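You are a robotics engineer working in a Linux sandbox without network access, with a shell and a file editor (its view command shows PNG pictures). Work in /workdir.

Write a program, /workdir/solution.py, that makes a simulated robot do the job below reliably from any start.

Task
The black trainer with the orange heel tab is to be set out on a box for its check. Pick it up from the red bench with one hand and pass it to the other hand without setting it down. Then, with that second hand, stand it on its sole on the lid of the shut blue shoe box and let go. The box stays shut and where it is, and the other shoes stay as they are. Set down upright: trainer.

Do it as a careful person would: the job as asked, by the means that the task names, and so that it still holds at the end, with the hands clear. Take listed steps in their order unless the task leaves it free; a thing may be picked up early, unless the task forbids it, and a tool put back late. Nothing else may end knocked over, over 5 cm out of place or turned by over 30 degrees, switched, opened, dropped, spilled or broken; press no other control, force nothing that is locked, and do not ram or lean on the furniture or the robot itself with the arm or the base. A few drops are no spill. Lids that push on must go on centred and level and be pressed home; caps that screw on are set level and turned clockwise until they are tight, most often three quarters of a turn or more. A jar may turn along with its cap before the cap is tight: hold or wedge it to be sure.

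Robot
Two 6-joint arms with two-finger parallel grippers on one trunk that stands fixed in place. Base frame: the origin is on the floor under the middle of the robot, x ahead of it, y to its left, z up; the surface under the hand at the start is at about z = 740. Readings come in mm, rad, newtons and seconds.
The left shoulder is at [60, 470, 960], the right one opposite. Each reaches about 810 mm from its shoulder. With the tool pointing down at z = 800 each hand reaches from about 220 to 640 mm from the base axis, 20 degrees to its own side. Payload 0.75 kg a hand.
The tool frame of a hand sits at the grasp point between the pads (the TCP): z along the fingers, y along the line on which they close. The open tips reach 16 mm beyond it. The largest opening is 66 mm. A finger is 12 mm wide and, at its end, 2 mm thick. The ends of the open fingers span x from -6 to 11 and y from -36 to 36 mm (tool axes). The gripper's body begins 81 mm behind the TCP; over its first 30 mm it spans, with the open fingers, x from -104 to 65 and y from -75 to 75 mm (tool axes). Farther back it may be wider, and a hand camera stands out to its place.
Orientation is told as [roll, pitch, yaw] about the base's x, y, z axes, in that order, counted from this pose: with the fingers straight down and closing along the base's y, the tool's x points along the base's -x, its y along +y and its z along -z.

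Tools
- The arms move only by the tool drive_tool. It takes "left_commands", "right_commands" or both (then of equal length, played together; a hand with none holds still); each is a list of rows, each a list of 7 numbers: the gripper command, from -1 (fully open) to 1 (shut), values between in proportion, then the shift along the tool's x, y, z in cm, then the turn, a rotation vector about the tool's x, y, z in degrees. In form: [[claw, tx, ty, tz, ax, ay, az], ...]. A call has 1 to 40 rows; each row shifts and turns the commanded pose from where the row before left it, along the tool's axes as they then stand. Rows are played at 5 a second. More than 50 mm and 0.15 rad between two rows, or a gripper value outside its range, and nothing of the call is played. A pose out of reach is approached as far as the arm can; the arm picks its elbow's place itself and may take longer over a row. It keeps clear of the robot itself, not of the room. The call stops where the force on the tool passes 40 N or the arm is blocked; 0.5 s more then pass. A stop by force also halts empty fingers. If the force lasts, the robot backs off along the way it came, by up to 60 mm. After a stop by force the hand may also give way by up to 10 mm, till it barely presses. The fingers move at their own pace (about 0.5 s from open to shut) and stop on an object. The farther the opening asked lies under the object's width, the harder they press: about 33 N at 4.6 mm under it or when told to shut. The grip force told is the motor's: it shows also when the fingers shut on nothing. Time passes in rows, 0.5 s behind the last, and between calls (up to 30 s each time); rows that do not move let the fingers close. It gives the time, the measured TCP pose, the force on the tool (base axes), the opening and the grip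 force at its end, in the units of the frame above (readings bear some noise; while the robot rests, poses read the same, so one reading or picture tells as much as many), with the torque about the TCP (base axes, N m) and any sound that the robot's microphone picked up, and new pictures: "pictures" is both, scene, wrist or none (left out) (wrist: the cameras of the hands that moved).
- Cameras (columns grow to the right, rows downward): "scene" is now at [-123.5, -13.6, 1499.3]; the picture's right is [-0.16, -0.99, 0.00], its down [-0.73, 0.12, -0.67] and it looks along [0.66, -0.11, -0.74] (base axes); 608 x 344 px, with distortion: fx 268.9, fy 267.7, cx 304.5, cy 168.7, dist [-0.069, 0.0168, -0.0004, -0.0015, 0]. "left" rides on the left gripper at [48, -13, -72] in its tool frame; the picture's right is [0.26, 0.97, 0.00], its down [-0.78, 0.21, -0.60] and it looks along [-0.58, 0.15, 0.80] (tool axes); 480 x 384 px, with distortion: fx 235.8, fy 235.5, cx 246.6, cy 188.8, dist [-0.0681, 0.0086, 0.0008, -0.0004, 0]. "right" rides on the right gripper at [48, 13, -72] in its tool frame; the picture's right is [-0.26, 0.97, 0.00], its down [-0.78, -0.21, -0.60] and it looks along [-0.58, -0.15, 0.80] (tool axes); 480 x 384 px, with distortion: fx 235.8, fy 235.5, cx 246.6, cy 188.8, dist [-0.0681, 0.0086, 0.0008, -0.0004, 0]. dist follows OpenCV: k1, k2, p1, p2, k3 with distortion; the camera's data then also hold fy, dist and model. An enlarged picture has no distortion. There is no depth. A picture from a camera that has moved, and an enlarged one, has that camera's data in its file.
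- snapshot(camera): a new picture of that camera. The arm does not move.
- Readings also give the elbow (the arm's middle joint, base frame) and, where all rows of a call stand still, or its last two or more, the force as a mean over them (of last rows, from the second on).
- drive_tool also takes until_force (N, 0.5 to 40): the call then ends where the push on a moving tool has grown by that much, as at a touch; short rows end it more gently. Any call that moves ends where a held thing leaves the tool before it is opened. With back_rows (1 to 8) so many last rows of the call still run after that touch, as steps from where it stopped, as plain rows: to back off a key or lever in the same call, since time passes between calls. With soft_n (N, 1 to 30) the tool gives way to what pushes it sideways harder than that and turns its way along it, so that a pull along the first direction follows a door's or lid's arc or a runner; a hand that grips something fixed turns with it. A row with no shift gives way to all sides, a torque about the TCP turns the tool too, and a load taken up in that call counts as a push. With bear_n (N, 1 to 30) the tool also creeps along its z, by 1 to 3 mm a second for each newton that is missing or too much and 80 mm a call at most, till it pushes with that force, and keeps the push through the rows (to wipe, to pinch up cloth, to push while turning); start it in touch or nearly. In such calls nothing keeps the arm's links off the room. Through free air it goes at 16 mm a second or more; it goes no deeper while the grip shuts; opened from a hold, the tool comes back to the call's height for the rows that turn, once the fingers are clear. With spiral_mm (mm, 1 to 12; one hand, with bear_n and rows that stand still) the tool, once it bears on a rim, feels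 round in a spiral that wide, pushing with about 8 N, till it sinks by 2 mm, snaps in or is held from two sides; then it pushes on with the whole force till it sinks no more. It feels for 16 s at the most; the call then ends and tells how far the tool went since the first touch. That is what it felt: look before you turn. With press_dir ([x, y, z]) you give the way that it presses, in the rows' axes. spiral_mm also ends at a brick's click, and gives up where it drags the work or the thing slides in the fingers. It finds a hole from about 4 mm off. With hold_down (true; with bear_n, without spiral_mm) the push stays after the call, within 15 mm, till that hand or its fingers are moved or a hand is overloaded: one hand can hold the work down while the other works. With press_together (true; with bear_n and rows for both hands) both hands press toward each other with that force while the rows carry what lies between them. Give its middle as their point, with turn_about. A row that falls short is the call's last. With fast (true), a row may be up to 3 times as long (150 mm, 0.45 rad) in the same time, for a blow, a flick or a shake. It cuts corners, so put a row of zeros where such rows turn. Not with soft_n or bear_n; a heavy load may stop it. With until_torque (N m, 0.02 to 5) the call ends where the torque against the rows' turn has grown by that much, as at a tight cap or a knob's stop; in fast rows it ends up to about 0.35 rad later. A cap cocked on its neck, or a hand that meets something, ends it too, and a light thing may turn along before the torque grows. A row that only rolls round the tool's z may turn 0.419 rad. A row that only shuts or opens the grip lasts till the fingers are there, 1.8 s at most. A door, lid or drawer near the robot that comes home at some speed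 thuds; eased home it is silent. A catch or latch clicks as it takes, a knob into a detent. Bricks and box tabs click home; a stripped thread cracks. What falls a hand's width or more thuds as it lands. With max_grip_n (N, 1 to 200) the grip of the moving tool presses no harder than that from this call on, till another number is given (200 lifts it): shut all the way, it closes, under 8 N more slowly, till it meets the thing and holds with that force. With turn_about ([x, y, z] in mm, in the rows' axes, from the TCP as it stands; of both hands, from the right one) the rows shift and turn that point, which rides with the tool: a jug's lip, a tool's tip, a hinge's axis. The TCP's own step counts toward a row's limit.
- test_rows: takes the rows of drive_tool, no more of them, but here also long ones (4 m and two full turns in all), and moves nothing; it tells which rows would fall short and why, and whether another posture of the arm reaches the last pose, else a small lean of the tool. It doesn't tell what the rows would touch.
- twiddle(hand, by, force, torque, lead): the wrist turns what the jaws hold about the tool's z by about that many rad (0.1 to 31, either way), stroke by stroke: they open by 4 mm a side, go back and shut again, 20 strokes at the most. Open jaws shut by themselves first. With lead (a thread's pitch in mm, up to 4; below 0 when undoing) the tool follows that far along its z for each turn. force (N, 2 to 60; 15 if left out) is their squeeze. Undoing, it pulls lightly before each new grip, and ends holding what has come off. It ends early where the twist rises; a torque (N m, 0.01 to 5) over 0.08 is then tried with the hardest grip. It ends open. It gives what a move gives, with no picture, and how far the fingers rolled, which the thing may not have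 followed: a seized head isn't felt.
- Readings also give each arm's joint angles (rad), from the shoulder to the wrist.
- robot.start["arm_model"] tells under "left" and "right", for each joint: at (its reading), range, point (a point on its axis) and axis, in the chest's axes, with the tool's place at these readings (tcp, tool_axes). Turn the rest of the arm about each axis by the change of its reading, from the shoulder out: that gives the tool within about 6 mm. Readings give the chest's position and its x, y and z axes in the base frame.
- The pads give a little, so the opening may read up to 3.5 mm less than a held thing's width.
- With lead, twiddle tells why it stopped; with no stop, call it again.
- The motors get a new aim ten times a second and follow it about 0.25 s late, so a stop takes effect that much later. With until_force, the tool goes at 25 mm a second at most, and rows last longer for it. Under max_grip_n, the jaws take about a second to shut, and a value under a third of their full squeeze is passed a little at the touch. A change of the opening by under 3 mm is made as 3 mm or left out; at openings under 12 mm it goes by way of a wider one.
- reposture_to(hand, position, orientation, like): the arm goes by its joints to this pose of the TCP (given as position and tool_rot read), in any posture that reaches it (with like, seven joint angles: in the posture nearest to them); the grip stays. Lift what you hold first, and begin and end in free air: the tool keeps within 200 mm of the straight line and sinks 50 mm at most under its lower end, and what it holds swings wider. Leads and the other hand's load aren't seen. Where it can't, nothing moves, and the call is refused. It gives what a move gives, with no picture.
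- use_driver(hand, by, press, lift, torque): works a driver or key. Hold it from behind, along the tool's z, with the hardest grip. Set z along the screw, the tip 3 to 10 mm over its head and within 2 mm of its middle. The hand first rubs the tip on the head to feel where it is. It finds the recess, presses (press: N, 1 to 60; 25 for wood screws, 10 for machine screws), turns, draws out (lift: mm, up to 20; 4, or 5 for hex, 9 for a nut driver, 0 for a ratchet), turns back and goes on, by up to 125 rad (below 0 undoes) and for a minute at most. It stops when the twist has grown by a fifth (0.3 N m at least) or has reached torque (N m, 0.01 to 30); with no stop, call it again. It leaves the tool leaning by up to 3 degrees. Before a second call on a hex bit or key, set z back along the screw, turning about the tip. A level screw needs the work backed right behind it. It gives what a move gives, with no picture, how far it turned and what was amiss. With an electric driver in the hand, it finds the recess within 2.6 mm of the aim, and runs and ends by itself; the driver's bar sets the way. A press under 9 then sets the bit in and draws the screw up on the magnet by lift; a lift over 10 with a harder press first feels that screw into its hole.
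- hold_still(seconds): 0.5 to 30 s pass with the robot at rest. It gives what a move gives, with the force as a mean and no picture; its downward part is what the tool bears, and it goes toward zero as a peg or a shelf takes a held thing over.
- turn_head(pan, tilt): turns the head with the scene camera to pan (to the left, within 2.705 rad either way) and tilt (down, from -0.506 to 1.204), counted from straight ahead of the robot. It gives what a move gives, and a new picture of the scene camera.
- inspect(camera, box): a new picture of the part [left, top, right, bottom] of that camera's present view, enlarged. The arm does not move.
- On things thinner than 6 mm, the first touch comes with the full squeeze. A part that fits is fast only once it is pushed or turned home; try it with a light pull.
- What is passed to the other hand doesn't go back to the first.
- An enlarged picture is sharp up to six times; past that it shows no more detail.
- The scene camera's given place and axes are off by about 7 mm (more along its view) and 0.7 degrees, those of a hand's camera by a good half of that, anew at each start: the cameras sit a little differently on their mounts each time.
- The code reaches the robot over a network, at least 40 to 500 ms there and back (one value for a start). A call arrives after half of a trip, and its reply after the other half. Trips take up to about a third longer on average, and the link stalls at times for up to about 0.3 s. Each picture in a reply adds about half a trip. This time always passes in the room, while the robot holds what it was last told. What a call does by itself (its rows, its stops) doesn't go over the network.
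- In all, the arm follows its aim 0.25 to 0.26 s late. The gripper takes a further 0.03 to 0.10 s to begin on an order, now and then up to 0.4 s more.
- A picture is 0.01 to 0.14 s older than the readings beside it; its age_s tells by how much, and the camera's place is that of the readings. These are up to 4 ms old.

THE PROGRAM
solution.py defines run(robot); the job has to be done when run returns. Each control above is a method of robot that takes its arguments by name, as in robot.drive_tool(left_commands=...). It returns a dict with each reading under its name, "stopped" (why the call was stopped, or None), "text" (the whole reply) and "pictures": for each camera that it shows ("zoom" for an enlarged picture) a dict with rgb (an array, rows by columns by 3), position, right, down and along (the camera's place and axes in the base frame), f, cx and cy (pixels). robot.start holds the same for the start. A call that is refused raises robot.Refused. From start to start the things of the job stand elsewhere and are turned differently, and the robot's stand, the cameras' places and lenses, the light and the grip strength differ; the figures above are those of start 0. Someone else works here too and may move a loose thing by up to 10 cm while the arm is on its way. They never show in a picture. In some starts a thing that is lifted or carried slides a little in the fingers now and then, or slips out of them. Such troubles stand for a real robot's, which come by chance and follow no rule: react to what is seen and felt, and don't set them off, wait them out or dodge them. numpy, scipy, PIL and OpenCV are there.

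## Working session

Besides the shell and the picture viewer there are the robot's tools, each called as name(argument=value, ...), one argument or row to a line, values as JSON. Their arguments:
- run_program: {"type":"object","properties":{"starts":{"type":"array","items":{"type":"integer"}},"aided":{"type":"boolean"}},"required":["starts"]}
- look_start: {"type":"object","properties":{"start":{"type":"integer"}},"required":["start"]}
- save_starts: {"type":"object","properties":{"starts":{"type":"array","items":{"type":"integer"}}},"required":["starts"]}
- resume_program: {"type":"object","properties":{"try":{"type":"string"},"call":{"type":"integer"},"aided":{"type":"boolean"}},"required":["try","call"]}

Start 0 reads:
time: 0.0
left_position: [322.1, 147.9, 1044.3]
left_tool_rot: [0.011, 0.007, -0.002]
left_force: [1.1, -0.1, 0.3]
left_moment: [-0.04, 0.0, 0.0]
left_width: 65.9
left_grasp_force: 0.0
left_joint angles: [0.888, 0.199, 0.0, 1.365, 0.0, 1.59, 0.887]
left_elbow: [133.9, 379.0, 1242.0]
right_position: [280.7, -75.4, 1091.8]
right_tool_rot: [-0.011, 0.005, 0.002]
right_force: [-0.4, -1.5, -1.4]
right_moment: [0.04, -0.02, -0.01]
right_width: 65.9
right_grasp_force: 0.0
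right_joint angles: [1.061, 0.367, 0.0, 0.958, 0.0, 1.827, 1.058]
right_elbow: [139.9, -327.0, 1218.8]
chest position: [0.2, 0.0, 960.1]
chest axes: [[1.0, 0.0, 0.0], [0.0, 1.0, 0.0], [0.0, 0.0, 1.0]]
head pan, tilt: [-0.162, 0.833]
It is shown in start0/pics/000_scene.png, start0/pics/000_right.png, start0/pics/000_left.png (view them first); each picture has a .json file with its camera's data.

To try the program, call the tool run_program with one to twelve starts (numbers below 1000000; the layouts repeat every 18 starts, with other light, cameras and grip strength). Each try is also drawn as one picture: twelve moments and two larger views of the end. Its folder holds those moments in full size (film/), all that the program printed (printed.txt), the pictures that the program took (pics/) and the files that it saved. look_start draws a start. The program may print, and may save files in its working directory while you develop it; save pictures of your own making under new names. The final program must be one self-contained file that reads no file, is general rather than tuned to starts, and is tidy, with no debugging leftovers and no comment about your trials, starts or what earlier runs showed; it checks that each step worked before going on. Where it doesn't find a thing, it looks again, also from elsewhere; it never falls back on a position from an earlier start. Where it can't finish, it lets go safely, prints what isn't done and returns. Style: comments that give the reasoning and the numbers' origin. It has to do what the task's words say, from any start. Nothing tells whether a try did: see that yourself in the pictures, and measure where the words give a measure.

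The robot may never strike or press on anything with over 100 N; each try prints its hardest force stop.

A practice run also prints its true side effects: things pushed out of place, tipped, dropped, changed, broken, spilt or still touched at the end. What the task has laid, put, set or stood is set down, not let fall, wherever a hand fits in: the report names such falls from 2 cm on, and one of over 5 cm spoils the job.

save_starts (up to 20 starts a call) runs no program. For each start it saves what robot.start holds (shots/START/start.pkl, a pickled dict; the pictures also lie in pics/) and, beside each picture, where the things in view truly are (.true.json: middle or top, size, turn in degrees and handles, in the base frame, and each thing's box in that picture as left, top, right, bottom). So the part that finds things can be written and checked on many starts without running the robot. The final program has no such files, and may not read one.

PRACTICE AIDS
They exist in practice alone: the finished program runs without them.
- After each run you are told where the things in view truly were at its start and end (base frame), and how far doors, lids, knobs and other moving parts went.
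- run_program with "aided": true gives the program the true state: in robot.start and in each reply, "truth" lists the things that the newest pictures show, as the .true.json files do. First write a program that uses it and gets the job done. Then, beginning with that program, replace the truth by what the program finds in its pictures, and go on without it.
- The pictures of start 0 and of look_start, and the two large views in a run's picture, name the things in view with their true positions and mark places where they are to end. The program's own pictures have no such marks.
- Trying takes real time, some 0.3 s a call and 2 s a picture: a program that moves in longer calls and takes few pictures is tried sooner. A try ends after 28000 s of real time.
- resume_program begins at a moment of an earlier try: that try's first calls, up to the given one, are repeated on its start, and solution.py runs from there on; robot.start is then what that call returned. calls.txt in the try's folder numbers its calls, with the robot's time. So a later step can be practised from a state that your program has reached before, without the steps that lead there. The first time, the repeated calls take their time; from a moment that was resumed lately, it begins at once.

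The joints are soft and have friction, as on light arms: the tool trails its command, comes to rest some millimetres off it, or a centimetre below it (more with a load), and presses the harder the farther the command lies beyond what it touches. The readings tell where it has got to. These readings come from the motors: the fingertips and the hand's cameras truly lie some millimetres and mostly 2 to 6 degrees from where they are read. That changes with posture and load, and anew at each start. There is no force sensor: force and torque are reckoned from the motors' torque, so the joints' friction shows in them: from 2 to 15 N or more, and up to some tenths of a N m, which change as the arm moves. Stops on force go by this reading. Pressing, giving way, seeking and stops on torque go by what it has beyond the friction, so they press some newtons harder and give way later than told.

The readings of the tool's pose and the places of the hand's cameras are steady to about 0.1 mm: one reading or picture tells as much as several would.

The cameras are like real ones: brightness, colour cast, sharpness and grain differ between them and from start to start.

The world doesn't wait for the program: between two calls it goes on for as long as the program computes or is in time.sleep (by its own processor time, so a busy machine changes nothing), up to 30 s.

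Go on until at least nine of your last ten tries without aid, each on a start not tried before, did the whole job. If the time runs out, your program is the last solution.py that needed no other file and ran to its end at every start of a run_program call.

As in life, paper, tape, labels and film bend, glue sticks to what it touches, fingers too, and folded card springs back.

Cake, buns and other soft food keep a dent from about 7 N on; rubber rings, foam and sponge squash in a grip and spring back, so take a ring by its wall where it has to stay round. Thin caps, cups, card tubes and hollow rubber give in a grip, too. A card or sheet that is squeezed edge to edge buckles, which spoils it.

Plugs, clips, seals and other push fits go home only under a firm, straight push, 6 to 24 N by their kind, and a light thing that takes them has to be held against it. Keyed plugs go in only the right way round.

```bash
cd /workdir && ls -laR . | head -50 && cat start0/pics/*.json; nproc; python3 -c "import cv2, numpy, scipy; print(cv2.__version__, numpy.__version__, scipy.__version__)"; python3 --version; pip list 2>/dev/null
```

```text
.:
total 16
drwxr-xr-x  4 agent agent 4096 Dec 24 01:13 .
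drwxr-xr-x 22 root  root  4096 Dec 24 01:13 ..
drwxr-xr-x  2 agent agent 4096 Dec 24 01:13 pics
drwxr-xr-x  3 agent agent 4096 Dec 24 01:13 start0

./pics:
total 8
drwxr-xr-x 2 agent agent 4096 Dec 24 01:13 .
drwxr-xr-x 4 agent agent 4096 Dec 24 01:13 ..

./start0:
total 12
drwxr-xr-x 3 agent agent 4096 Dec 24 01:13 .
drwxr-xr-x 4 agent agent 4096 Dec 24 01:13 ..
drwxr-xr-x 2 agent agent 4096 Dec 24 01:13 pics

./start0/pics:
total 872
drwxr-xr-x 2 agent agent   4096 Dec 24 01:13 .
drwxr-xr-x 3 agent agent   4096 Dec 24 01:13 ..
-rw-r--r-- 1 agent agent    274 Jan  1  1970 000_left.json
-rw-r--r-- 1 agent agent 251112 Jan  1  1970 000_left.png
-rw-r--r-- 1 agent agent    274 Jan  1  1970 000_right.json
-rw-r--r-- 1 agent agent 281180 Jan  1  1970 000_right.png
-rw-r--r-- 1 agent agent    276 Jan  1  1970 000_scene.json
-rw-r--r-- 1 agent agent 333260 Jan  1  1970 000_scene.png
{"position": [272.5, 134.7, 1117.3], "right": [-0.2544, 0.967, 0.0121], "down": [0.7803, 0.1979, 0.5932], "along": [0.5713, 0.1604, -0.8049], "f": 235.8, "cx": 246.6, "cy": 188.8, "fy": 235.5, "dist": [-0.0681, 0.0086, 0.0008, -0.0004, 0], "model": "radial", "age_s": 0.086}{"position": [232.7, -61.8, 1163.8], "right": [0.2548, 0.967, -0.0108], "down": [0.7787, -0.1984, 0.5952], "along": [0.5734, -0.16, -0.8035], "f": 235.8, "cx": 246.6, "cy": 188.8, "fy": 235.5, "dist": [-0.0681, 0.0086, 0.0008, -0.0004, 0], "model": "radial", "age_s": 0.105}{"position": [-123.5, -13.6, 1499.3], "right": [-0.1608, -0.987, 0.0], "down": [-0.7295, 0.1188, -0.6736], "along": [0.6649, -0.1083, -0.7391], "f": 268.9, "cx": 304.5, "cy": 168.7, "fy": 267.7, "dist": [-0.069, 0.0168, -0.0004, -0.0015, 0], "model": "radial", "age_s": 0.106}2
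4.12.0 2.3.5 1.16.1
Python 3.13.15
```

View /workdir/start0/pics/000_scene.png

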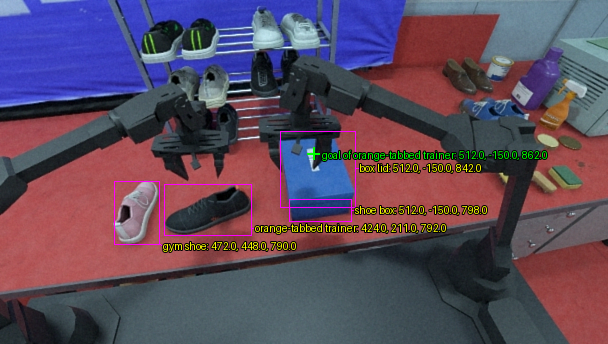

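View /workdir/start0/pics/000_right.png

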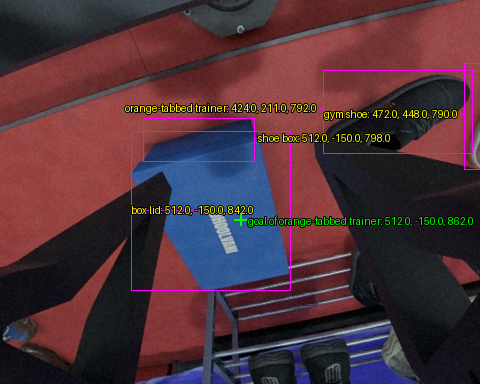

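View /workdir/start0/pics/000_left.png

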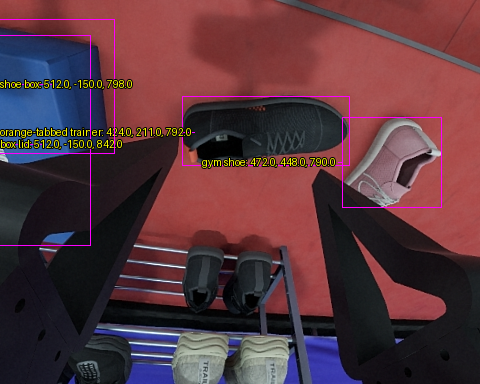

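save_starts(
  starts=[0,1,2,3,4,5,6,7,8,9,10,11,12,13,14,15,16,17],
)

```text
shots/0: start.pkl, pics/000_scene.true.json, pics/000_right.true.json, pics/000_left.true.json
shots/1: start.pkl, pics/000_scene.true.json, pics/000_right.true.json, pics/000_left.true.json
shots/2: start.pkl, pics/000_scene.true.json, pics/000_right.true.json, pics/000_left.true.json
shots/3: start.pkl, pics/000_scene.true.json, pics/000_right.true.json, pics/000_left.true.json
shots/4: start.pkl, pics/000_scene.true.json, pics/000_right.true.json, pics/000_left.true.json
shots/5: start.pkl, pics/000_scene.true.json, pics/000_right.true.json, pics/000_left.true.json
shots/6: start.pkl, pics/000_scene.true.json, pics/000_right.true.json, pics/000_left.true.json
shots/7: start.pkl, pics/000_scene.true.json, pics/000_right.true.json, pics/000_left.true.json
shots/8: start.pkl, pics/000_scene.true.json, pics/000_right.true.json, pics/000_left.true.json
shots/9: start.pkl, pics/000_scene.true.json, pics/000_right.true.json, pics/000_left.true.json
shots/10: start.pkl, pics/000_scene.true.json, pics/000_right.true.json, pics/000_left.true.json
shots/11: start.pkl, pics/000_scene.true.json, pics/000_right.true.json, pics/000_left.true.json
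shots/12: start.pkl, pics/000_scene.true.json, pics/000_right.true.json, pics/000_left.true.json
shots/13: start.pkl, pics/000_scene.true.json, pics/000_right.true.json, pics/000_left.true.json
shots/14: start.pkl, pics/000_scene.true.json, pics/000_right.true.json, pics/000_left.true.json
shots/15: start.pkl, pics/000_scene.true.json, pics/000_right.true.json, pics/000_left.true.json
shots/16: start.pkl, pics/000_scene.true.json, pics/000_right.true.json, pics/000_left.true.json
shots/17: start.pkl, pics/000_scene.true.json, pics/000_right.true.json, pics/000_left.true.json
```

```bash
cd /workdir && ls shots/0 shots/0/pics && cat shots/0/pics/000_scene.true.json && python3 -c "
import pickle, numpy as np
d=pickle.load(open('shots/0/start.pkl','rb'))
for k,v in d.items():
    if k=='pictures':
        for c,p in v.items():
            print(c,{a:(b.shape if a=='rgb' else b) for a,b in p.items()})
    else: print(k,repr(v))
"
```

```text
shots/0:
pics
start.pkl

shots/0/pics:
000_left.json
000_left.png
000_left.true.json
000_right.json
000_right.png
000_right.true.json
000_scene.json
000_scene.png
000_scene.true.json
{"time_s": 0.0, "things": [{"name": "orange-tabbed trainer", "centre": [424.0, 211.0, 792.0], "size": [278.0, 99.0, 104.0], "yaw": 105.0, "tilt": 0, "foot_top_z": [740.0, 844.0], "box": [164, 184, 251, 235]}, {"name": "box lid", "centre": [512.0, -150.0, 842.0], "size": [319.0, 199.0, 36.0], "yaw": 0.0, "tilt": 0, "foot_top_z": [824.0, 860.0], "box": [280, 131, 355, 207]}, {"name": "shoe box", "centre": [512.0, -150.0, 798.0], "size": [311.0, 191.0, 116.0], "yaw": 0.0, "tilt": 0, "foot_top_z": [740.0, 856.0], "box": [289, 199, 351, 221]}, {"name": "gym shoe", "centre": [472.0, 448.0, 790.0], "size": [242.0, 90.0, 100.0], "yaw": 0.0, "tilt": 0, "foot_top_z":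 [740.0, 840.0], "box": [114, 181, 159, 244]}]}stopped None
text 'time: 0.0\nleft_position: [322.1, 147.9, 1044.3]\nleft_tool_rot: [0.011, 0.007, -0.002]\nleft_force: [1.1, -0.1, 0.3]\nleft_moment: [-0.04, 0.0, 0.0]\nleft_width: 65.9\nleft_grasp_force: 0.0\nleft_joint angles: [0.888, 0.199, 0.0, 1.365, 0.0, 1.59, 0.887]\nleft_elbow: [133.9, 379.0, 1242.0]\nright_position: [280.7, -75.4, 1091.8]\nright_tool_rot: [-0.011, 0.005, 0.002]\nright_force: [-0.4, -1.5, -1.4]\nright_moment: [0.04, -0.02, -0.01]\nright_width: 65.9\nright_grasp_force: 0.0\nright_joint angles: [1.061, 0.367, 0.0, 0.958, 0.0, 1.827, 1.058]\nright_elbow: [139.9, -327.0, 1218.8]\nchest position: [0.2, 0.0, 960.1]\nchest axes: [[1.0, 0.0, 0.0], [0.0, 1.0, 0.0], [0.0, 0.0, 1.0]]\nhead pan, tilt: [-0.162, 0.833]'
time 0.0
left_position [322.1, 147.9, 1044.3]
left_tool_rot [0.011, 0.007, -0.002]
left_force [1.1, -0.1, 0.3]
left_moment [-0.04, 0.0, 0.0]
left_width 65.9
left_grasp_force 0.0
left_joint angles [0.888, 0.199, 0.0, 1.365, 0.0, 1.59, 0.887]
left_elbow [133.9, 379.0, 1242.0]
right_position [280.7, -75.4, 1091.8]
right_tool_rot [-0.011, 0.005, 0.002]
right_force [-0.4, -1.5, -1.4]
right_moment [0.04, -0.02, -0.01]
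right_width 65.9
right_grasp_force 0.0
right_joint angles [1.061, 0.367, 0.0, 0.958, 0.0, 1.827, 1.058]
right_elbow [139.9, -327.0, 1218.8]
chest position [0.2, 0.0, 960.1]
chest axes [[1.0, 0.0, 0.0], [0.0, 1.0, 0.0], [0.0, 0.0, 1.0]]
head pan, tilt [-0.162, 0.833]
scene {'position': array([-123.5,  -13.6, 1499.3]), 'right': array([-0.1608, -0.987 ,  0.    ]), 'down': array([-0.7295,  0.1188, -0.6736]), 'along': array([ 0.6649, -0.1083, -0.7391]), 'f': 268.9, 'cx': 304.5, 'cy': 168.7, 'fy': 267.7, 'dist': array([-0.069 ,  0.0168, -0.0004, -0.0015,  0.    ]), 'model': 'radial', 'age_s': 0.106, 'rgb': (344, 608, 3)}
right {'position': array([ 232.7,  -61.8, 1163.8]), 'right': array([ 0.2548,  0.967 , -0.0108]), 'down': array([ 0.7787, -0.1984,  0.5952]), 'along': array([ 0.5734, -0.16  , -0.8035]), 'f': 235.8, 'cx': 246.6, 'cy': 188.8, 'fy': 235.5, 'dist': array([-0.0681,  0.0086,  0.0008, -0.0004,  0.    ]), 'model': 'radial', 'age_s': 0.105, 'rgb': (384, 480, 3)}
left {'position': array([ 272.5,  134.7, 1117.3]), 'right': array([-0.2544,  0.967 ,  0.0121]), 'down': array([0.7803, 0.1979, 0.5932]), 'along': array([ 0.5713,  0.1604, -0.8049]), 'f': 235.8, 'cx': 246.6, 'cy': 188.8, 'fy': 235.5, 'dist': array([-0.0681,  0.0086,  0.0008, -0.0004,  0.    ]), 'model': 'radial', 'age_s': 0.086, 'rgb': (384, 480, 3)}
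arm_model {'left': {'at': [0.88785, 0.19949, 0.0, 1.36555, -0.00017, 1.58999, 0.88593], 'range': [[-3.05433, 3.05433], [-1.81514, 1.22173], [0.0, 0.0], [0.03491, 3.10669], [-3.05433, 3.05433], [-1.8326, 2.19911], [-3.05433, 3.05433]], 'point': [[60.0, 470.0, -48.1], [60.0, 470.0, 0.0], [60.0, 470.0, 0.0], [134.3, 378.6, 282.3], [260.6, 223.5, 283.4], [323.7, 145.9, 284.0], [322.8, 147.0, 179.3]], 'axis': [[0.0, 0.0, -1.0], [0.7757, 0.6311, 0.0], [0.0, 0.0, 0.0], [0.7757, 0.6311, 0.0], [-0.6311, 0.7757, -0.0058], [0.7757, 0.6311, 0.0002], [0.0083, -0.0105, 0.9999]], 'slides': [False, False, False, False, False, False, False], 'tcp': [322.1, 148.0, 84.3], 'tool_axes': [[-1.0, 0.0011, 0.0075], [0.0012, 0.9999, 0.0105], [-0.0075, 0.0105, -0.9999]]}, 'right': {'at': [1.06116, 0.36739, 0.0, 0.95801, 0.0, 1.82788, 1.05819], 'range': [[-3.05433, 3.05433], [-1.81514, 1.22173], [0.0, 0.0], [0.03491, 3.10669], [-3.05433, 3.05433], [-1.8326, 2.19911], [-3.05433, 3.05433]], 'point': [[60.0, -470.0, -48.0], [60.0, -470.0, 0.0], [60.0, -470.0, 0.0], [139.7, -327.4, 258.6], [234.3, -158.1, 307.2], [281.7, -73.4, 331.5], [281.1, -74.5, 226.8]], 'axis': [[0.0, 0.0, 1.0], [-0.8729, 0.4879, 0.0], [0.0, 0.0, 0.0], [-0.8729, 0.4879, 0.0], [0.4733, 0.8467, 0.243], [-0.8729, 0.4879, -0.0001], [-0.0056, -0.0102, -0.9999]], 'slides': [False, False, False, False, False, False, False], 'tcp': [280.6, -75.4, 131.8], 'tool_axes': [[-1.0, -0.0022, 0.0049], [-0.0022, 0.9999, -0.0102], [-0.0049, -0.0102, -0.9999]]}}
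```

```bash
cd /workdir && python3 -c "
import pickle, json, numpy as np
from PIL import Image
ims=[]
for s in range(18):
    d=pickle.load(open(f'shots/{s}/start.pkl','rb'))
    t=json.load(open(f'shots/{s}/pics/000_scene.true.json'))
    print(s, d['left_position'], d['right_position'], d['chest position'] if 'chest position' in d else None, d['pictures']['scene']['position'], d['pictures']['scene']['f'], d['pictures']['scene']['rgb'].shape)
    print('   ',json.dumps(t))
    ims.append(d['pictures']['scene']['rgb'])
for k in range(3):
    rows=[np.hstack(ims[k*6+i*2:k*6+i*2+2]) for i in range(3)]
    Image.fromarray(np.vstack(rows)).save(f'/tmp/m{k}.png')
"
```

```text
0 [322.1, 147.9, 1044.3] [280.7, -75.4, 1091.8] [0.2, 0.0, 960.1] [-123.5  -13.6 1499.3] 268.9 (344, 608, 3)
    {"time_s": 0.0, "things": [{"name": "orange-tabbed trainer", "centre": [424.0, 211.0, 792.0], "size": [278.0, 99.0, 104.0], "yaw": 105.0, "tilt": 0, "foot_top_z": [740.0, 844.0], "box": [164, 184, 251, 235]}, {"name": "box lid", "centre": [512.0, -150.0, 842.0], "size": [319.0, 199.0, 36.0], "yaw": 0.0, "tilt": 0, "foot_top_z": [824.0, 860.0], "box": [280, 131, 355, 207]}, {"name": "shoe box", "centre": [512.0, -150.0, 798.0], "size": [311.0, 191.0, 116.0], "yaw": 0.0, "tilt": 0, "foot_top_z": [740.0, 856.0], "box": [289, 199, 351, 221]}, {"name": "gym shoe", "centre": [472.0, 448.0, 790.0], "size": [242.0, 90.0, 100.0], "yaw": 0.0, "tilt": 0, "foot_top_z": [740.0, 840.0], "box": [114, 181, 159, 244]}]}
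1 [365.8, 366.7, 1096.0] [286.8, -43.8, 1044.2] [-0.2, -0.3, 960.1] [-133.4   22.4 1489.1] 297.1 (344, 608, 3)
    {"time_s": 0.0, "things": [{"name": "orange-tabbed trainer", "centre": [542.0, 379.0, 792.0], "size": [278.0, 99.0, 104.0], "yaw": 149.0, "tilt": 0, "foot_top_z": [740.0, 844.0], "box": [225, 80, 296, 138]}, {"name": "box lid", "centre": [460.0, -24.0, 842.0], "size": [319.0, 199.0, 36.0], "yaw": 0.0, "tilt": 0, "foot_top_z": [824.0, 860.0], "box": [332, 95, 417, 199]}, {"name": "shoe box", "centre": [460.0, -24.0, 798.0], "size": [311.0, 191.0, 116.0], "yaw": 0.0, "tilt": 0, "foot_top_z": [740.0, 856.0], "box": [331, 182, 404, 213]}, {"name": "gym shoe", "centre": [420.0, 574.0, 790.0], "size": [242.0, 90.0, 100.0], "yaw": 0.0, "tilt": 0, "foot_top_z": [740.0, 840.0], "box": [166, 101, 218, 157]}]}
2 [349.9, 229.6, 1045.0] [276.0, -89.5, 1091.9] [0.1, 0.2, 959.9] [-121.2   14.7 1503.3] 234.3 (344, 608, 3)
    {"time_s": 0.0, "things": [{"name": "orange-tabbed trainer", "centre": [485.0, 216.0, 792.0], "size": [278.0, 99.0, 104.0], "yaw": -64.0, "tilt": 0, "foot_top_z": [740.0, 844.0], "box": [246, 172, 313, 203]}, {"name": "box lid", "centre": [410.0, -97.0, 842.0], "size": [319.0, 199.0, 36.0], "yaw": 0.0, "tilt": 0, "foot_top_z": [824.0, 860.0], "box": [328, 162, 395, 247]}, {"name": "shoe box", "centre": [410.0, -97.0, 798.0], "size": [311.0, 191.0, 116.0], "yaw": 0.0, "tilt": 0, "foot_top_z": [740.0, 856.0], "box": [327, 237, 390, 258]}, {"name": "gym shoe", "centre": [370.0, 501.0, 790.0], "size": [242.0, 90.0, 100.0], "yaw": 0.0, "tilt": 0, "foot_top_z": [740.0, 840.0], "box": [180, 176, 224, 228]}, {"name": "trail shoe", "centre": [788.0, 231.0, 1017.0], "size": [272.0, 103.0, 99.0], "yaw": 1.0, "tilt": 0, "foot_top_z": [968.0, 1067.0], "box": [274,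 81, 304, 120]}, {"name": "green-striped trainer", "centre": [781.0, 232.0, 1187.0], "size": [274.0, 105.0, 83.0], "yaw": 0.0, "tilt": 0, "foot_top_z": [1146.0, 1229.0], "box": [268, 42, 305, 78]}, {"name": "trail shoe", "centre": [790.0, 118.0, 1017.0], "size": [272.0, 103.0, 99.0], "yaw": -1.0, "tilt": 0, "foot_top_z": [968.0, 1067.0], "box": [302, 83, 329, 123]}]}
3 [344.3, 84.5, 1043.7] [317.7, -156.2, 1044.6] [0.0, -0.0, 960.0] [-122.2   19.7 1503.2] 274.6 (344, 608, 3)
    {"time_s": 0.0, "things": [{"name": "orange-tabbed trainer", "centre": [371.0, 83.0, 792.0], "size": [278.0, 99.0, 104.0], "yaw": 143.0, "tilt": 0, "foot_top_z": [740.0, 844.0], "box": [280, 187, 354, 252]}, {"name": "box lid", "centre": [511.0, -200.0, 842.0], "size": [319.0, 199.0, 36.0], "yaw": 0.0, "tilt": 0, "foot_top_z": [824.0, 860.0], "box": [380, 147, 457, 239]}, {"name": "shoe box", "centre": [511.0, -200.0, 798.0], "size": [311.0, 191.0, 116.0], "yaw": 0.0, "tilt": 0, "foot_top_z": [740.0, 856.0], "box": [376, 161, 449, 252]}, {"name": "gym shoe", "centre": [471.0, 398.0, 790.0], "size": [242.0, 90.0, 100.0], "yaw": 0.0, "tilt": 0, "foot_top_z": [740.0, 840.0], "box": [215, 159, 256, 213]}]}
4 [339.5, 301.2, 1127.0] [286.2, -46.2, 1044.0] [0.0, -0.0, 960.0] [-139.5    9.8 1479.3] 254.1 (344, 608, 3)
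    {"time_s": 0.0, "things": [{"name": "orange-tabbed trainer", "centre": [414.0, 309.0, 792.0], "size": [278.0, 99.0, 104.0], "yaw": -102.0, "tilt": 0, "foot_top_z": [740.0, 844.0], "box": [211, 90, 282, 136]}, {"name": "box lid", "centre": [410.0, -82.0, 842.0], "size": [319.0, 199.0, 36.0], "yaw": 0.0, "tilt": 0, "foot_top_z": [824.0, 860.0], "box": [322, 75, 390, 164]}, {"name": "shoe box", "centre": [410.0, -82.0, 798.0], "size": [311.0, 191.0, 116.0], "yaw": 0.0, "tilt": 0, "foot_top_z": [740.0, 856.0], "box": [321, 156, 384, 175]}, {"name": "gym shoe", "centre": [370.0, 516.0, 790.0], "size": [242.0, 90.0, 100.0], "yaw": 0.0, "tilt": 0, "foot_top_z": [740.0, 840.0], "box": [165, 94, 209, 149]}]}
5 [315.3, 274.9, 1148.6] [290.0, 3.2, 1042.0] [-0.0, 0.1, 960.0] [-120.6   -3.1 1502.2] 241.6 (344, 608, 3)
    {"time_s": 0.0, "things": [{"name": "orange-tabbed trainer", "centre": [362.0, 286.0, 792.0], "size": [278.0, 99.0, 104.0], "yaw": -44.0, "tilt": 0, "foot_top_z": [740.0, 844.0], "box": [181, 196, 253, 253]}, {"name": "box lid", "centre": [460.0, -12.0, 842.0], "size": [319.0, 199.0, 36.0], "yaw": 0.0, "tilt": 0, "foot_top_z": [824.0, 860.0], "box": [271, 156, 335, 224]}, {"name": "shoe box", "centre": [460.0, -12.0, 798.0], "size": [311.0, 191.0, 116.0], "yaw": 0.0, "tilt": 0, "foot_top_z": [740.0, 856.0], "box": [274, 222, 332, 235]}]}
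6 [326.0, 306.9, 1089.5] [282.9, -66.2, 1086.9] [0.1, 0.1, 960.1] [-1.2590e+02  1.0000e-01  1.4943e+03] 279.1 (344, 608, 3)
    {"time_s": 0.0, "things": [{"name": "orange-tabbed trainer", "centre": [395.0, 296.0, 792.0], "size": [278.0, 99.0, 104.0], "yaw": -39.0, "tilt": 0, "foot_top_z": [740.0, 844.0], "box": [170, 156, 247, 218]}, {"name": "box lid", "centre": [510.0, -61.0, 842.0], "size": [319.0, 199.0, 36.0], "yaw": 0.0, "tilt": 0, "foot_top_z": [824.0, 860.0], "box": [289, 105, 360, 184]}, {"name": "shoe box", "centre": [510.0, -61.0, 798.0], "size": [311.0, 191.0, 116.0], "yaw": 0.0, "tilt": 0, "foot_top_z": [740.0, 856.0], "box": [291, 184, 356, 199]}, {"name": "gym shoe", "centre": [470.0, 537.0, 790.0], "size": [242.0, 90.0, 100.0], "yaw": 0.0, "tilt": 0, "foot_top_z": [740.0, 840.0], "box": [119, 137, 168, 196]}]}
7 [336.0, 112.5, 1043.1] [334.2, -115.9, 1043.8] [0.1, -0.1, 960.1] [-130.3  -22.4 1492.7] 248.5 (344, 608, 3)
    {"time_s": 0.0, "things": [{"name": "orange-tabbed trainer", "centre": [345.0, 154.0, 792.0], "size": [278.0, 99.0, 104.0], "yaw": 110.0, "tilt": 0, "foot_top_z": [740.0, 844.0], "box": [175, 173, 254, 230]}, {"name": "box lid", "centre": [403.0, -150.0, 842.0], "size": [319.0, 199.0, 36.0], "yaw": 0.0, "tilt": 0, "foot_top_z": [824.0, 860.0], "box": [259, 120, 340, 205]}, {"name": "shoe box", "centre": [403.0, -150.0, 798.0], "size": [311.0, 191.0, 116.0], "yaw": 0.0, "tilt": 0, "foot_top_z": [740.0, 856.0], "box": [279, 191, 337, 215]}, {"name": "gym shoe", "centre": [363.0, 448.0, 790.0], "size": [242.0, 90.0, 100.0], "yaw": 0.0, "tilt": 0, "foot_top_z": [740.0, 840.0], "box": [102, 189, 146, 257]}]}
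8 [273.4, 225.2, 1138.1] [289.4, -19.5, 1043.3] [-0.1, -0.0, 960.0] [-131.4   18.1 1489.9] 258.5 (344, 608, 3)
    {"time_s": 0.0, "things": [{"name": "orange-tabbed trainer", "centre": [396.0, 370.0, 792.0], "size": [278.0, 99.0, 104.0], "yaw": -155.0, "tilt": 0, "foot_top_z": [740.0, 844.0], "box": [228, 115, 256, 186]}, {"name": "box lid", "centre": [460.0, -35.0, 842.0], "size": [319.0, 199.0, 36.0], "yaw": 0.0, "tilt": 0, "foot_top_z": [824.0, 860.0], "box": [319, 112, 391, 194]}, {"name": "shoe box", "centre": [460.0, -35.0, 798.0], "size": [311.0, 191.0, 116.0], "yaw": 0.0, "tilt": 0, "foot_top_z": [740.0, 856.0], "box": [320, 182, 384, 207]}]}
9 [309.1, 282.1, 1170.9] [286.2, -44.9, 1044.1] [0.2, -0.1, 960.0] [-120.9   11.  1502.7] 307.3 (344, 608, 3)
    {"time_s": 0.0, "things": [{"name": "orange-tabbed trainer", "centre": [451.0, 269.0, 792.0], "size": [278.0, 99.0, 104.0], "yaw": -46.0, "tilt": 0, "foot_top_z": [740.0, 844.0], "box": [203, 182, 286, 236]}, {"name": "box lid", "centre": [410.0, -69.0, 842.0], "size": [319.0, 199.0, 36.0], "yaw": 0.0, "tilt": 0, "foot_top_z": [824.0, 860.0], "box": [318, 163, 405, 269]}, {"name": "shoe box", "centre": [410.0, -69.0, 798.0], "size": [311.0, 191.0, 116.0], "yaw": 0.0, "tilt": 0, "foot_top_z": [740.0, 856.0], "box": [319, 261, 398, 283]}]}
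10 [284.0, 61.1, 1044.2] [313.7, -164.3, 1097.3] [-0.0, -0.0, 960.1] [-126.4   -1.7 1493.6] 269.6 (344, 608, 3)
    {"time_s": 0.0, "things": [{"name": "orange-tabbed trainer", "centre": [392.0, 139.0, 792.0], "size": [278.0, 99.0, 104.0], "yaw": 169.0, "tilt": 0, "foot_top_z": [740.0, 844.0], "box": [235, 143, 278, 221]}, {"name": "box lid", "centre": [460.0, -289.0, 842.0], "size": [319.0, 199.0, 36.0], "yaw": 0.0, "tilt": 0, "foot_top_z": [824.0, 860.0], "box": [349, 115, 431, 194]}, {"name": "shoe box", "centre": [460.0, -289.0, 798.0], "size": [311.0, 191.0, 116.0], "yaw": 0.0, "tilt": 0, "foot_top_z": [740.0, 856.0], "box": [348, 127, 425, 207]}, {"name": "gym shoe", "centre": [420.0, 309.0, 790.0], "size": [242.0, 90.0, 100.0], "yaw": 0.0, "tilt": 0, "foot_top_z": [740.0, 840.0], "box": [189, 150, 225, 212]}]}
11 [396.7, 470.7, 1091.3] [344.7, -290.4, 1096.4] [0.0, 0.0, 959.9] [-1.1550e+02  1.0000e-01  1.5113e+03] 269.7 (344, 608, 3)
    {"time_s": 0.0, "things": [{"name": "orange-tabbed trainer", "centre": [390.0, -12.0, 792.0], "size": [278.0, 99.0, 104.0], "yaw": -86.0, "tilt": 0, "foot_top_z": [740.0, 844.0], "box": [265, 230, 351, 264]}, {"name": "box lid", "centre": [510.0, -333.0, 842.0], "size": [319.0, 199.0, 36.0], "yaw": 0.0, "tilt": 0, "foot_top_z": [824.0, 860.0], "box": [364, 170, 450, 247]}, {"name": "shoe box", "centre": [510.0, -333.0, 798.0], "size": [311.0, 191.0, 116.0], "yaw": 0.0, "tilt": 0, "foot_top_z": [740.0, 856.0], "box": [362, 182, 443, 261]}, {"name": "gym shoe", "centre": [470.0, 265.0, 790.0], "size": [242.0, 90.0, 100.0], "yaw": 0.0, "tilt": 0, "foot_top_z": [740.0, 840.0], "box": [210, 202, 246, 261]}]}
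12 [283.4, 64.3, 1089.0] [323.9, -143.0, 1045.0] [-0.0, 0.0, 959.8] [-120.2    3.2 1502.9] 276.7 (344, 608, 3)
    {"time_s": 0.0, "things": [{"name": "orange-tabbed trainer", "centre": [357.0, 158.0, 792.0], "size": [278.0, 99.0, 104.0], "yaw": 24.0, "tilt": 0, "foot_top_z": [740.0, 844.0], "box": [240, 191, 283, 266]}, {"name": "box lid", "centre": [460.0, -229.0, 842.0], "size": [319.0, 199.0, 36.0], "yaw": 0.0, "tilt": 0, "foot_top_z": [824.0, 860.0], "box": [347, 150, 428, 235]}, {"name": "shoe box", "centre": [460.0, -229.0, 798.0], "size": [311.0, 191.0, 116.0], "yaw": 0.0, "tilt": 0, "foot_top_z": [740.0, 856.0], "box": [346, 164, 422, 248]}]}
13 [339.3, 103.5, 1043.3] [316.4, -160.3, 1045.1] [-0.1, -0.0, 960.0] [-123.2    3.4 1498.2] 266.3 (344, 608, 3)
    {"time_s": 0.0, "things": [{"name": "orange-tabbed trainer", "centre": [468.0, 113.0, 792.0], "size": [278.0, 99.0, 104.0], "yaw": 97.0, "tilt": 0, "foot_top_z": [740.0, 844.0], "box": [241, 163, 319, 197]}, {"name": "box lid", "centre": [420.0, -200.0, 842.0], "size": [319.0, 199.0, 36.0], "yaw": 0.0, "tilt": 0, "foot_top_z": [824.0, 860.0], "box": [340, 142, 418, 228]}, {"name": "shoe box", "centre": [420.0, -200.0, 798.0], "size": [311.0, 191.0, 116.0], "yaw": 0.0, "tilt": 0, "foot_top_z": [740.0, 856.0], "box": [339, 156, 411, 240]}, {"name": "gym shoe", "centre": [380.0, 398.0, 790.0], "size": [242.0, 90.0, 100.0], "yaw": 0.0, "tilt": 0, "foot_top_z": [740.0, 840.0], "box": [172, 171, 214, 233]}]}
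14 [317.7, 272.6, 1089.2] [284.3, -57.9, 1083.8] [0.1, -0.1, 960.0] [-138.3   26.7 1485.5] 282.1 (344, 608, 3)
    {"time_s": 0.0, "things": [{"name": "orange-tabbed trainer", "centre": [421.0, 278.0, 792.0], "size": [278.0, 99.0, 104.0], "yaw": 165.0, "tilt": 0, "foot_top_z": [740.0, 844.0], "box": [260, 93, 322, 161]}, {"name": "box lid", "centre": [460.0, -42.0, 842.0], "size": [319.0, 199.0, 36.0], "yaw": 0.0, "tilt": 0, "foot_top_z": [824.0, 860.0], "box": [348, 88, 438, 192]}, {"name": "shoe box", "centre": [460.0, -42.0, 798.0], "size": [311.0, 191.0, 116.0], "yaw": 0.0, "tilt": 0, "foot_top_z": [740.0, 856.0], "box": [346, 170, 416, 205]}, {"name": "gym shoe", "centre": [420.0, 556.0, 790.0], "size": [242.0, 90.0, 100.0], "yaw": 0.0, "tilt": 0, "foot_top_z": [740.0, 840.0], "box": [192, 86, 242, 138]}]}
15 [289.0, 205.5, 1139.3] [283.0, -62.7, 1081.9] [0.3, 0.1, 959.9] [-124.8    9.4 1496.6] 310.6 (344, 608, 3)
    {"time_s": 0.0, "things": [{"name": "orange-tabbed trainer", "centre": [371.0, 234.0, 792.0], "size": [278.0, 99.0, 104.0], "yaw": -166.0, "tilt": 0, "foot_top_z": [740.0, 844.0], "box": [227, 150, 264, 242]}, {"name": "box lid", "centre": [460.0, -92.0, 842.0], "size": [319.0, 199.0, 36.0], "yaw": 0.0, "tilt": 0, "foot_top_z": [824.0, 860.0], "box": [323, 124, 406, 221]}, {"name": "shoe box", "centre": [460.0, -92.0, 798.0], "size": [311.0, 191.0, 116.0], "yaw": 0.0, "tilt": 0, "foot_top_z": [740.0, 856.0], "box": [323, 213, 400, 235]}]}
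16 [301.8, 186.5, 1123.4] [267.4, -112.4, 1084.3] [0.2, -0.1, 959.9] [-137.6   15.8 1483. ] 255.9 (344, 608, 3)
    {"time_s": 0.0, "things": [{"name": "orange-tabbed trainer", "centre": [527.0, 217.0, 792.0], "size": [278.0, 99.0, 104.0], "yaw": -45.0, "tilt": 0, "foot_top_z": [740.0, 844.0], "box": [256, 92, 323, 130]}, {"name": "box lid", "centre": [440.0, -150.0, 842.0], "size": [319.0, 199.0, 36.0], "yaw": 0.0, "tilt": 0, "foot_top_z": [824.0, 860.0], "box": [354, 87, 425, 179]}, {"name": "shoe box", "centre": [440.0, -150.0, 798.0], "size": [311.0, 191.0, 116.0], "yaw": 0.0, "tilt": 0, "foot_top_z": [740.0, 856.0], "box": [352, 105, 418, 190]}]}
17 [319.5, 270.9, 1095.7] [285.1, -52.4, 1043.9] [0.1, -0.1, 959.8] [-133.3   19.3 1488.1] 273.8 (344, 608, 3)
    {"time_s": 0.0, "things": [{"name": "orange-tabbed trainer", "centre": [381.0, 280.0, 792.0], "size": [278.0, 99.0, 104.0], "yaw": -140.0, "tilt": 0, "foot_top_z": [740.0, 844.0], "box": [244, 114, 289, 190]}, {"name": "box lid", "centre": [460.0, -75.0, 842.0], "size": [319.0, 199.0, 36.0], "yaw": 0.0, "tilt": 0, "foot_top_z": [824.0, 860.0], "box": [340, 108, 417, 197]}, {"name": "shoe box", "centre": [460.0, -75.0, 798.0], "size": [311.0, 191.0, 116.0], "yaw": 0.0, "tilt": 0, "foot_top_z": [740.0, 856.0], "box": [339, 182, 409, 209]}, {"name": "gym shoe", "centre": [420.0, 523.0, 790.0], "size": [242.0, 90.0, 100.0], "yaw": 0.0, "tilt": 0, "foot_top_z": [740.0, 840.0], "box": [179, 107, 227, 162]}]}
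```

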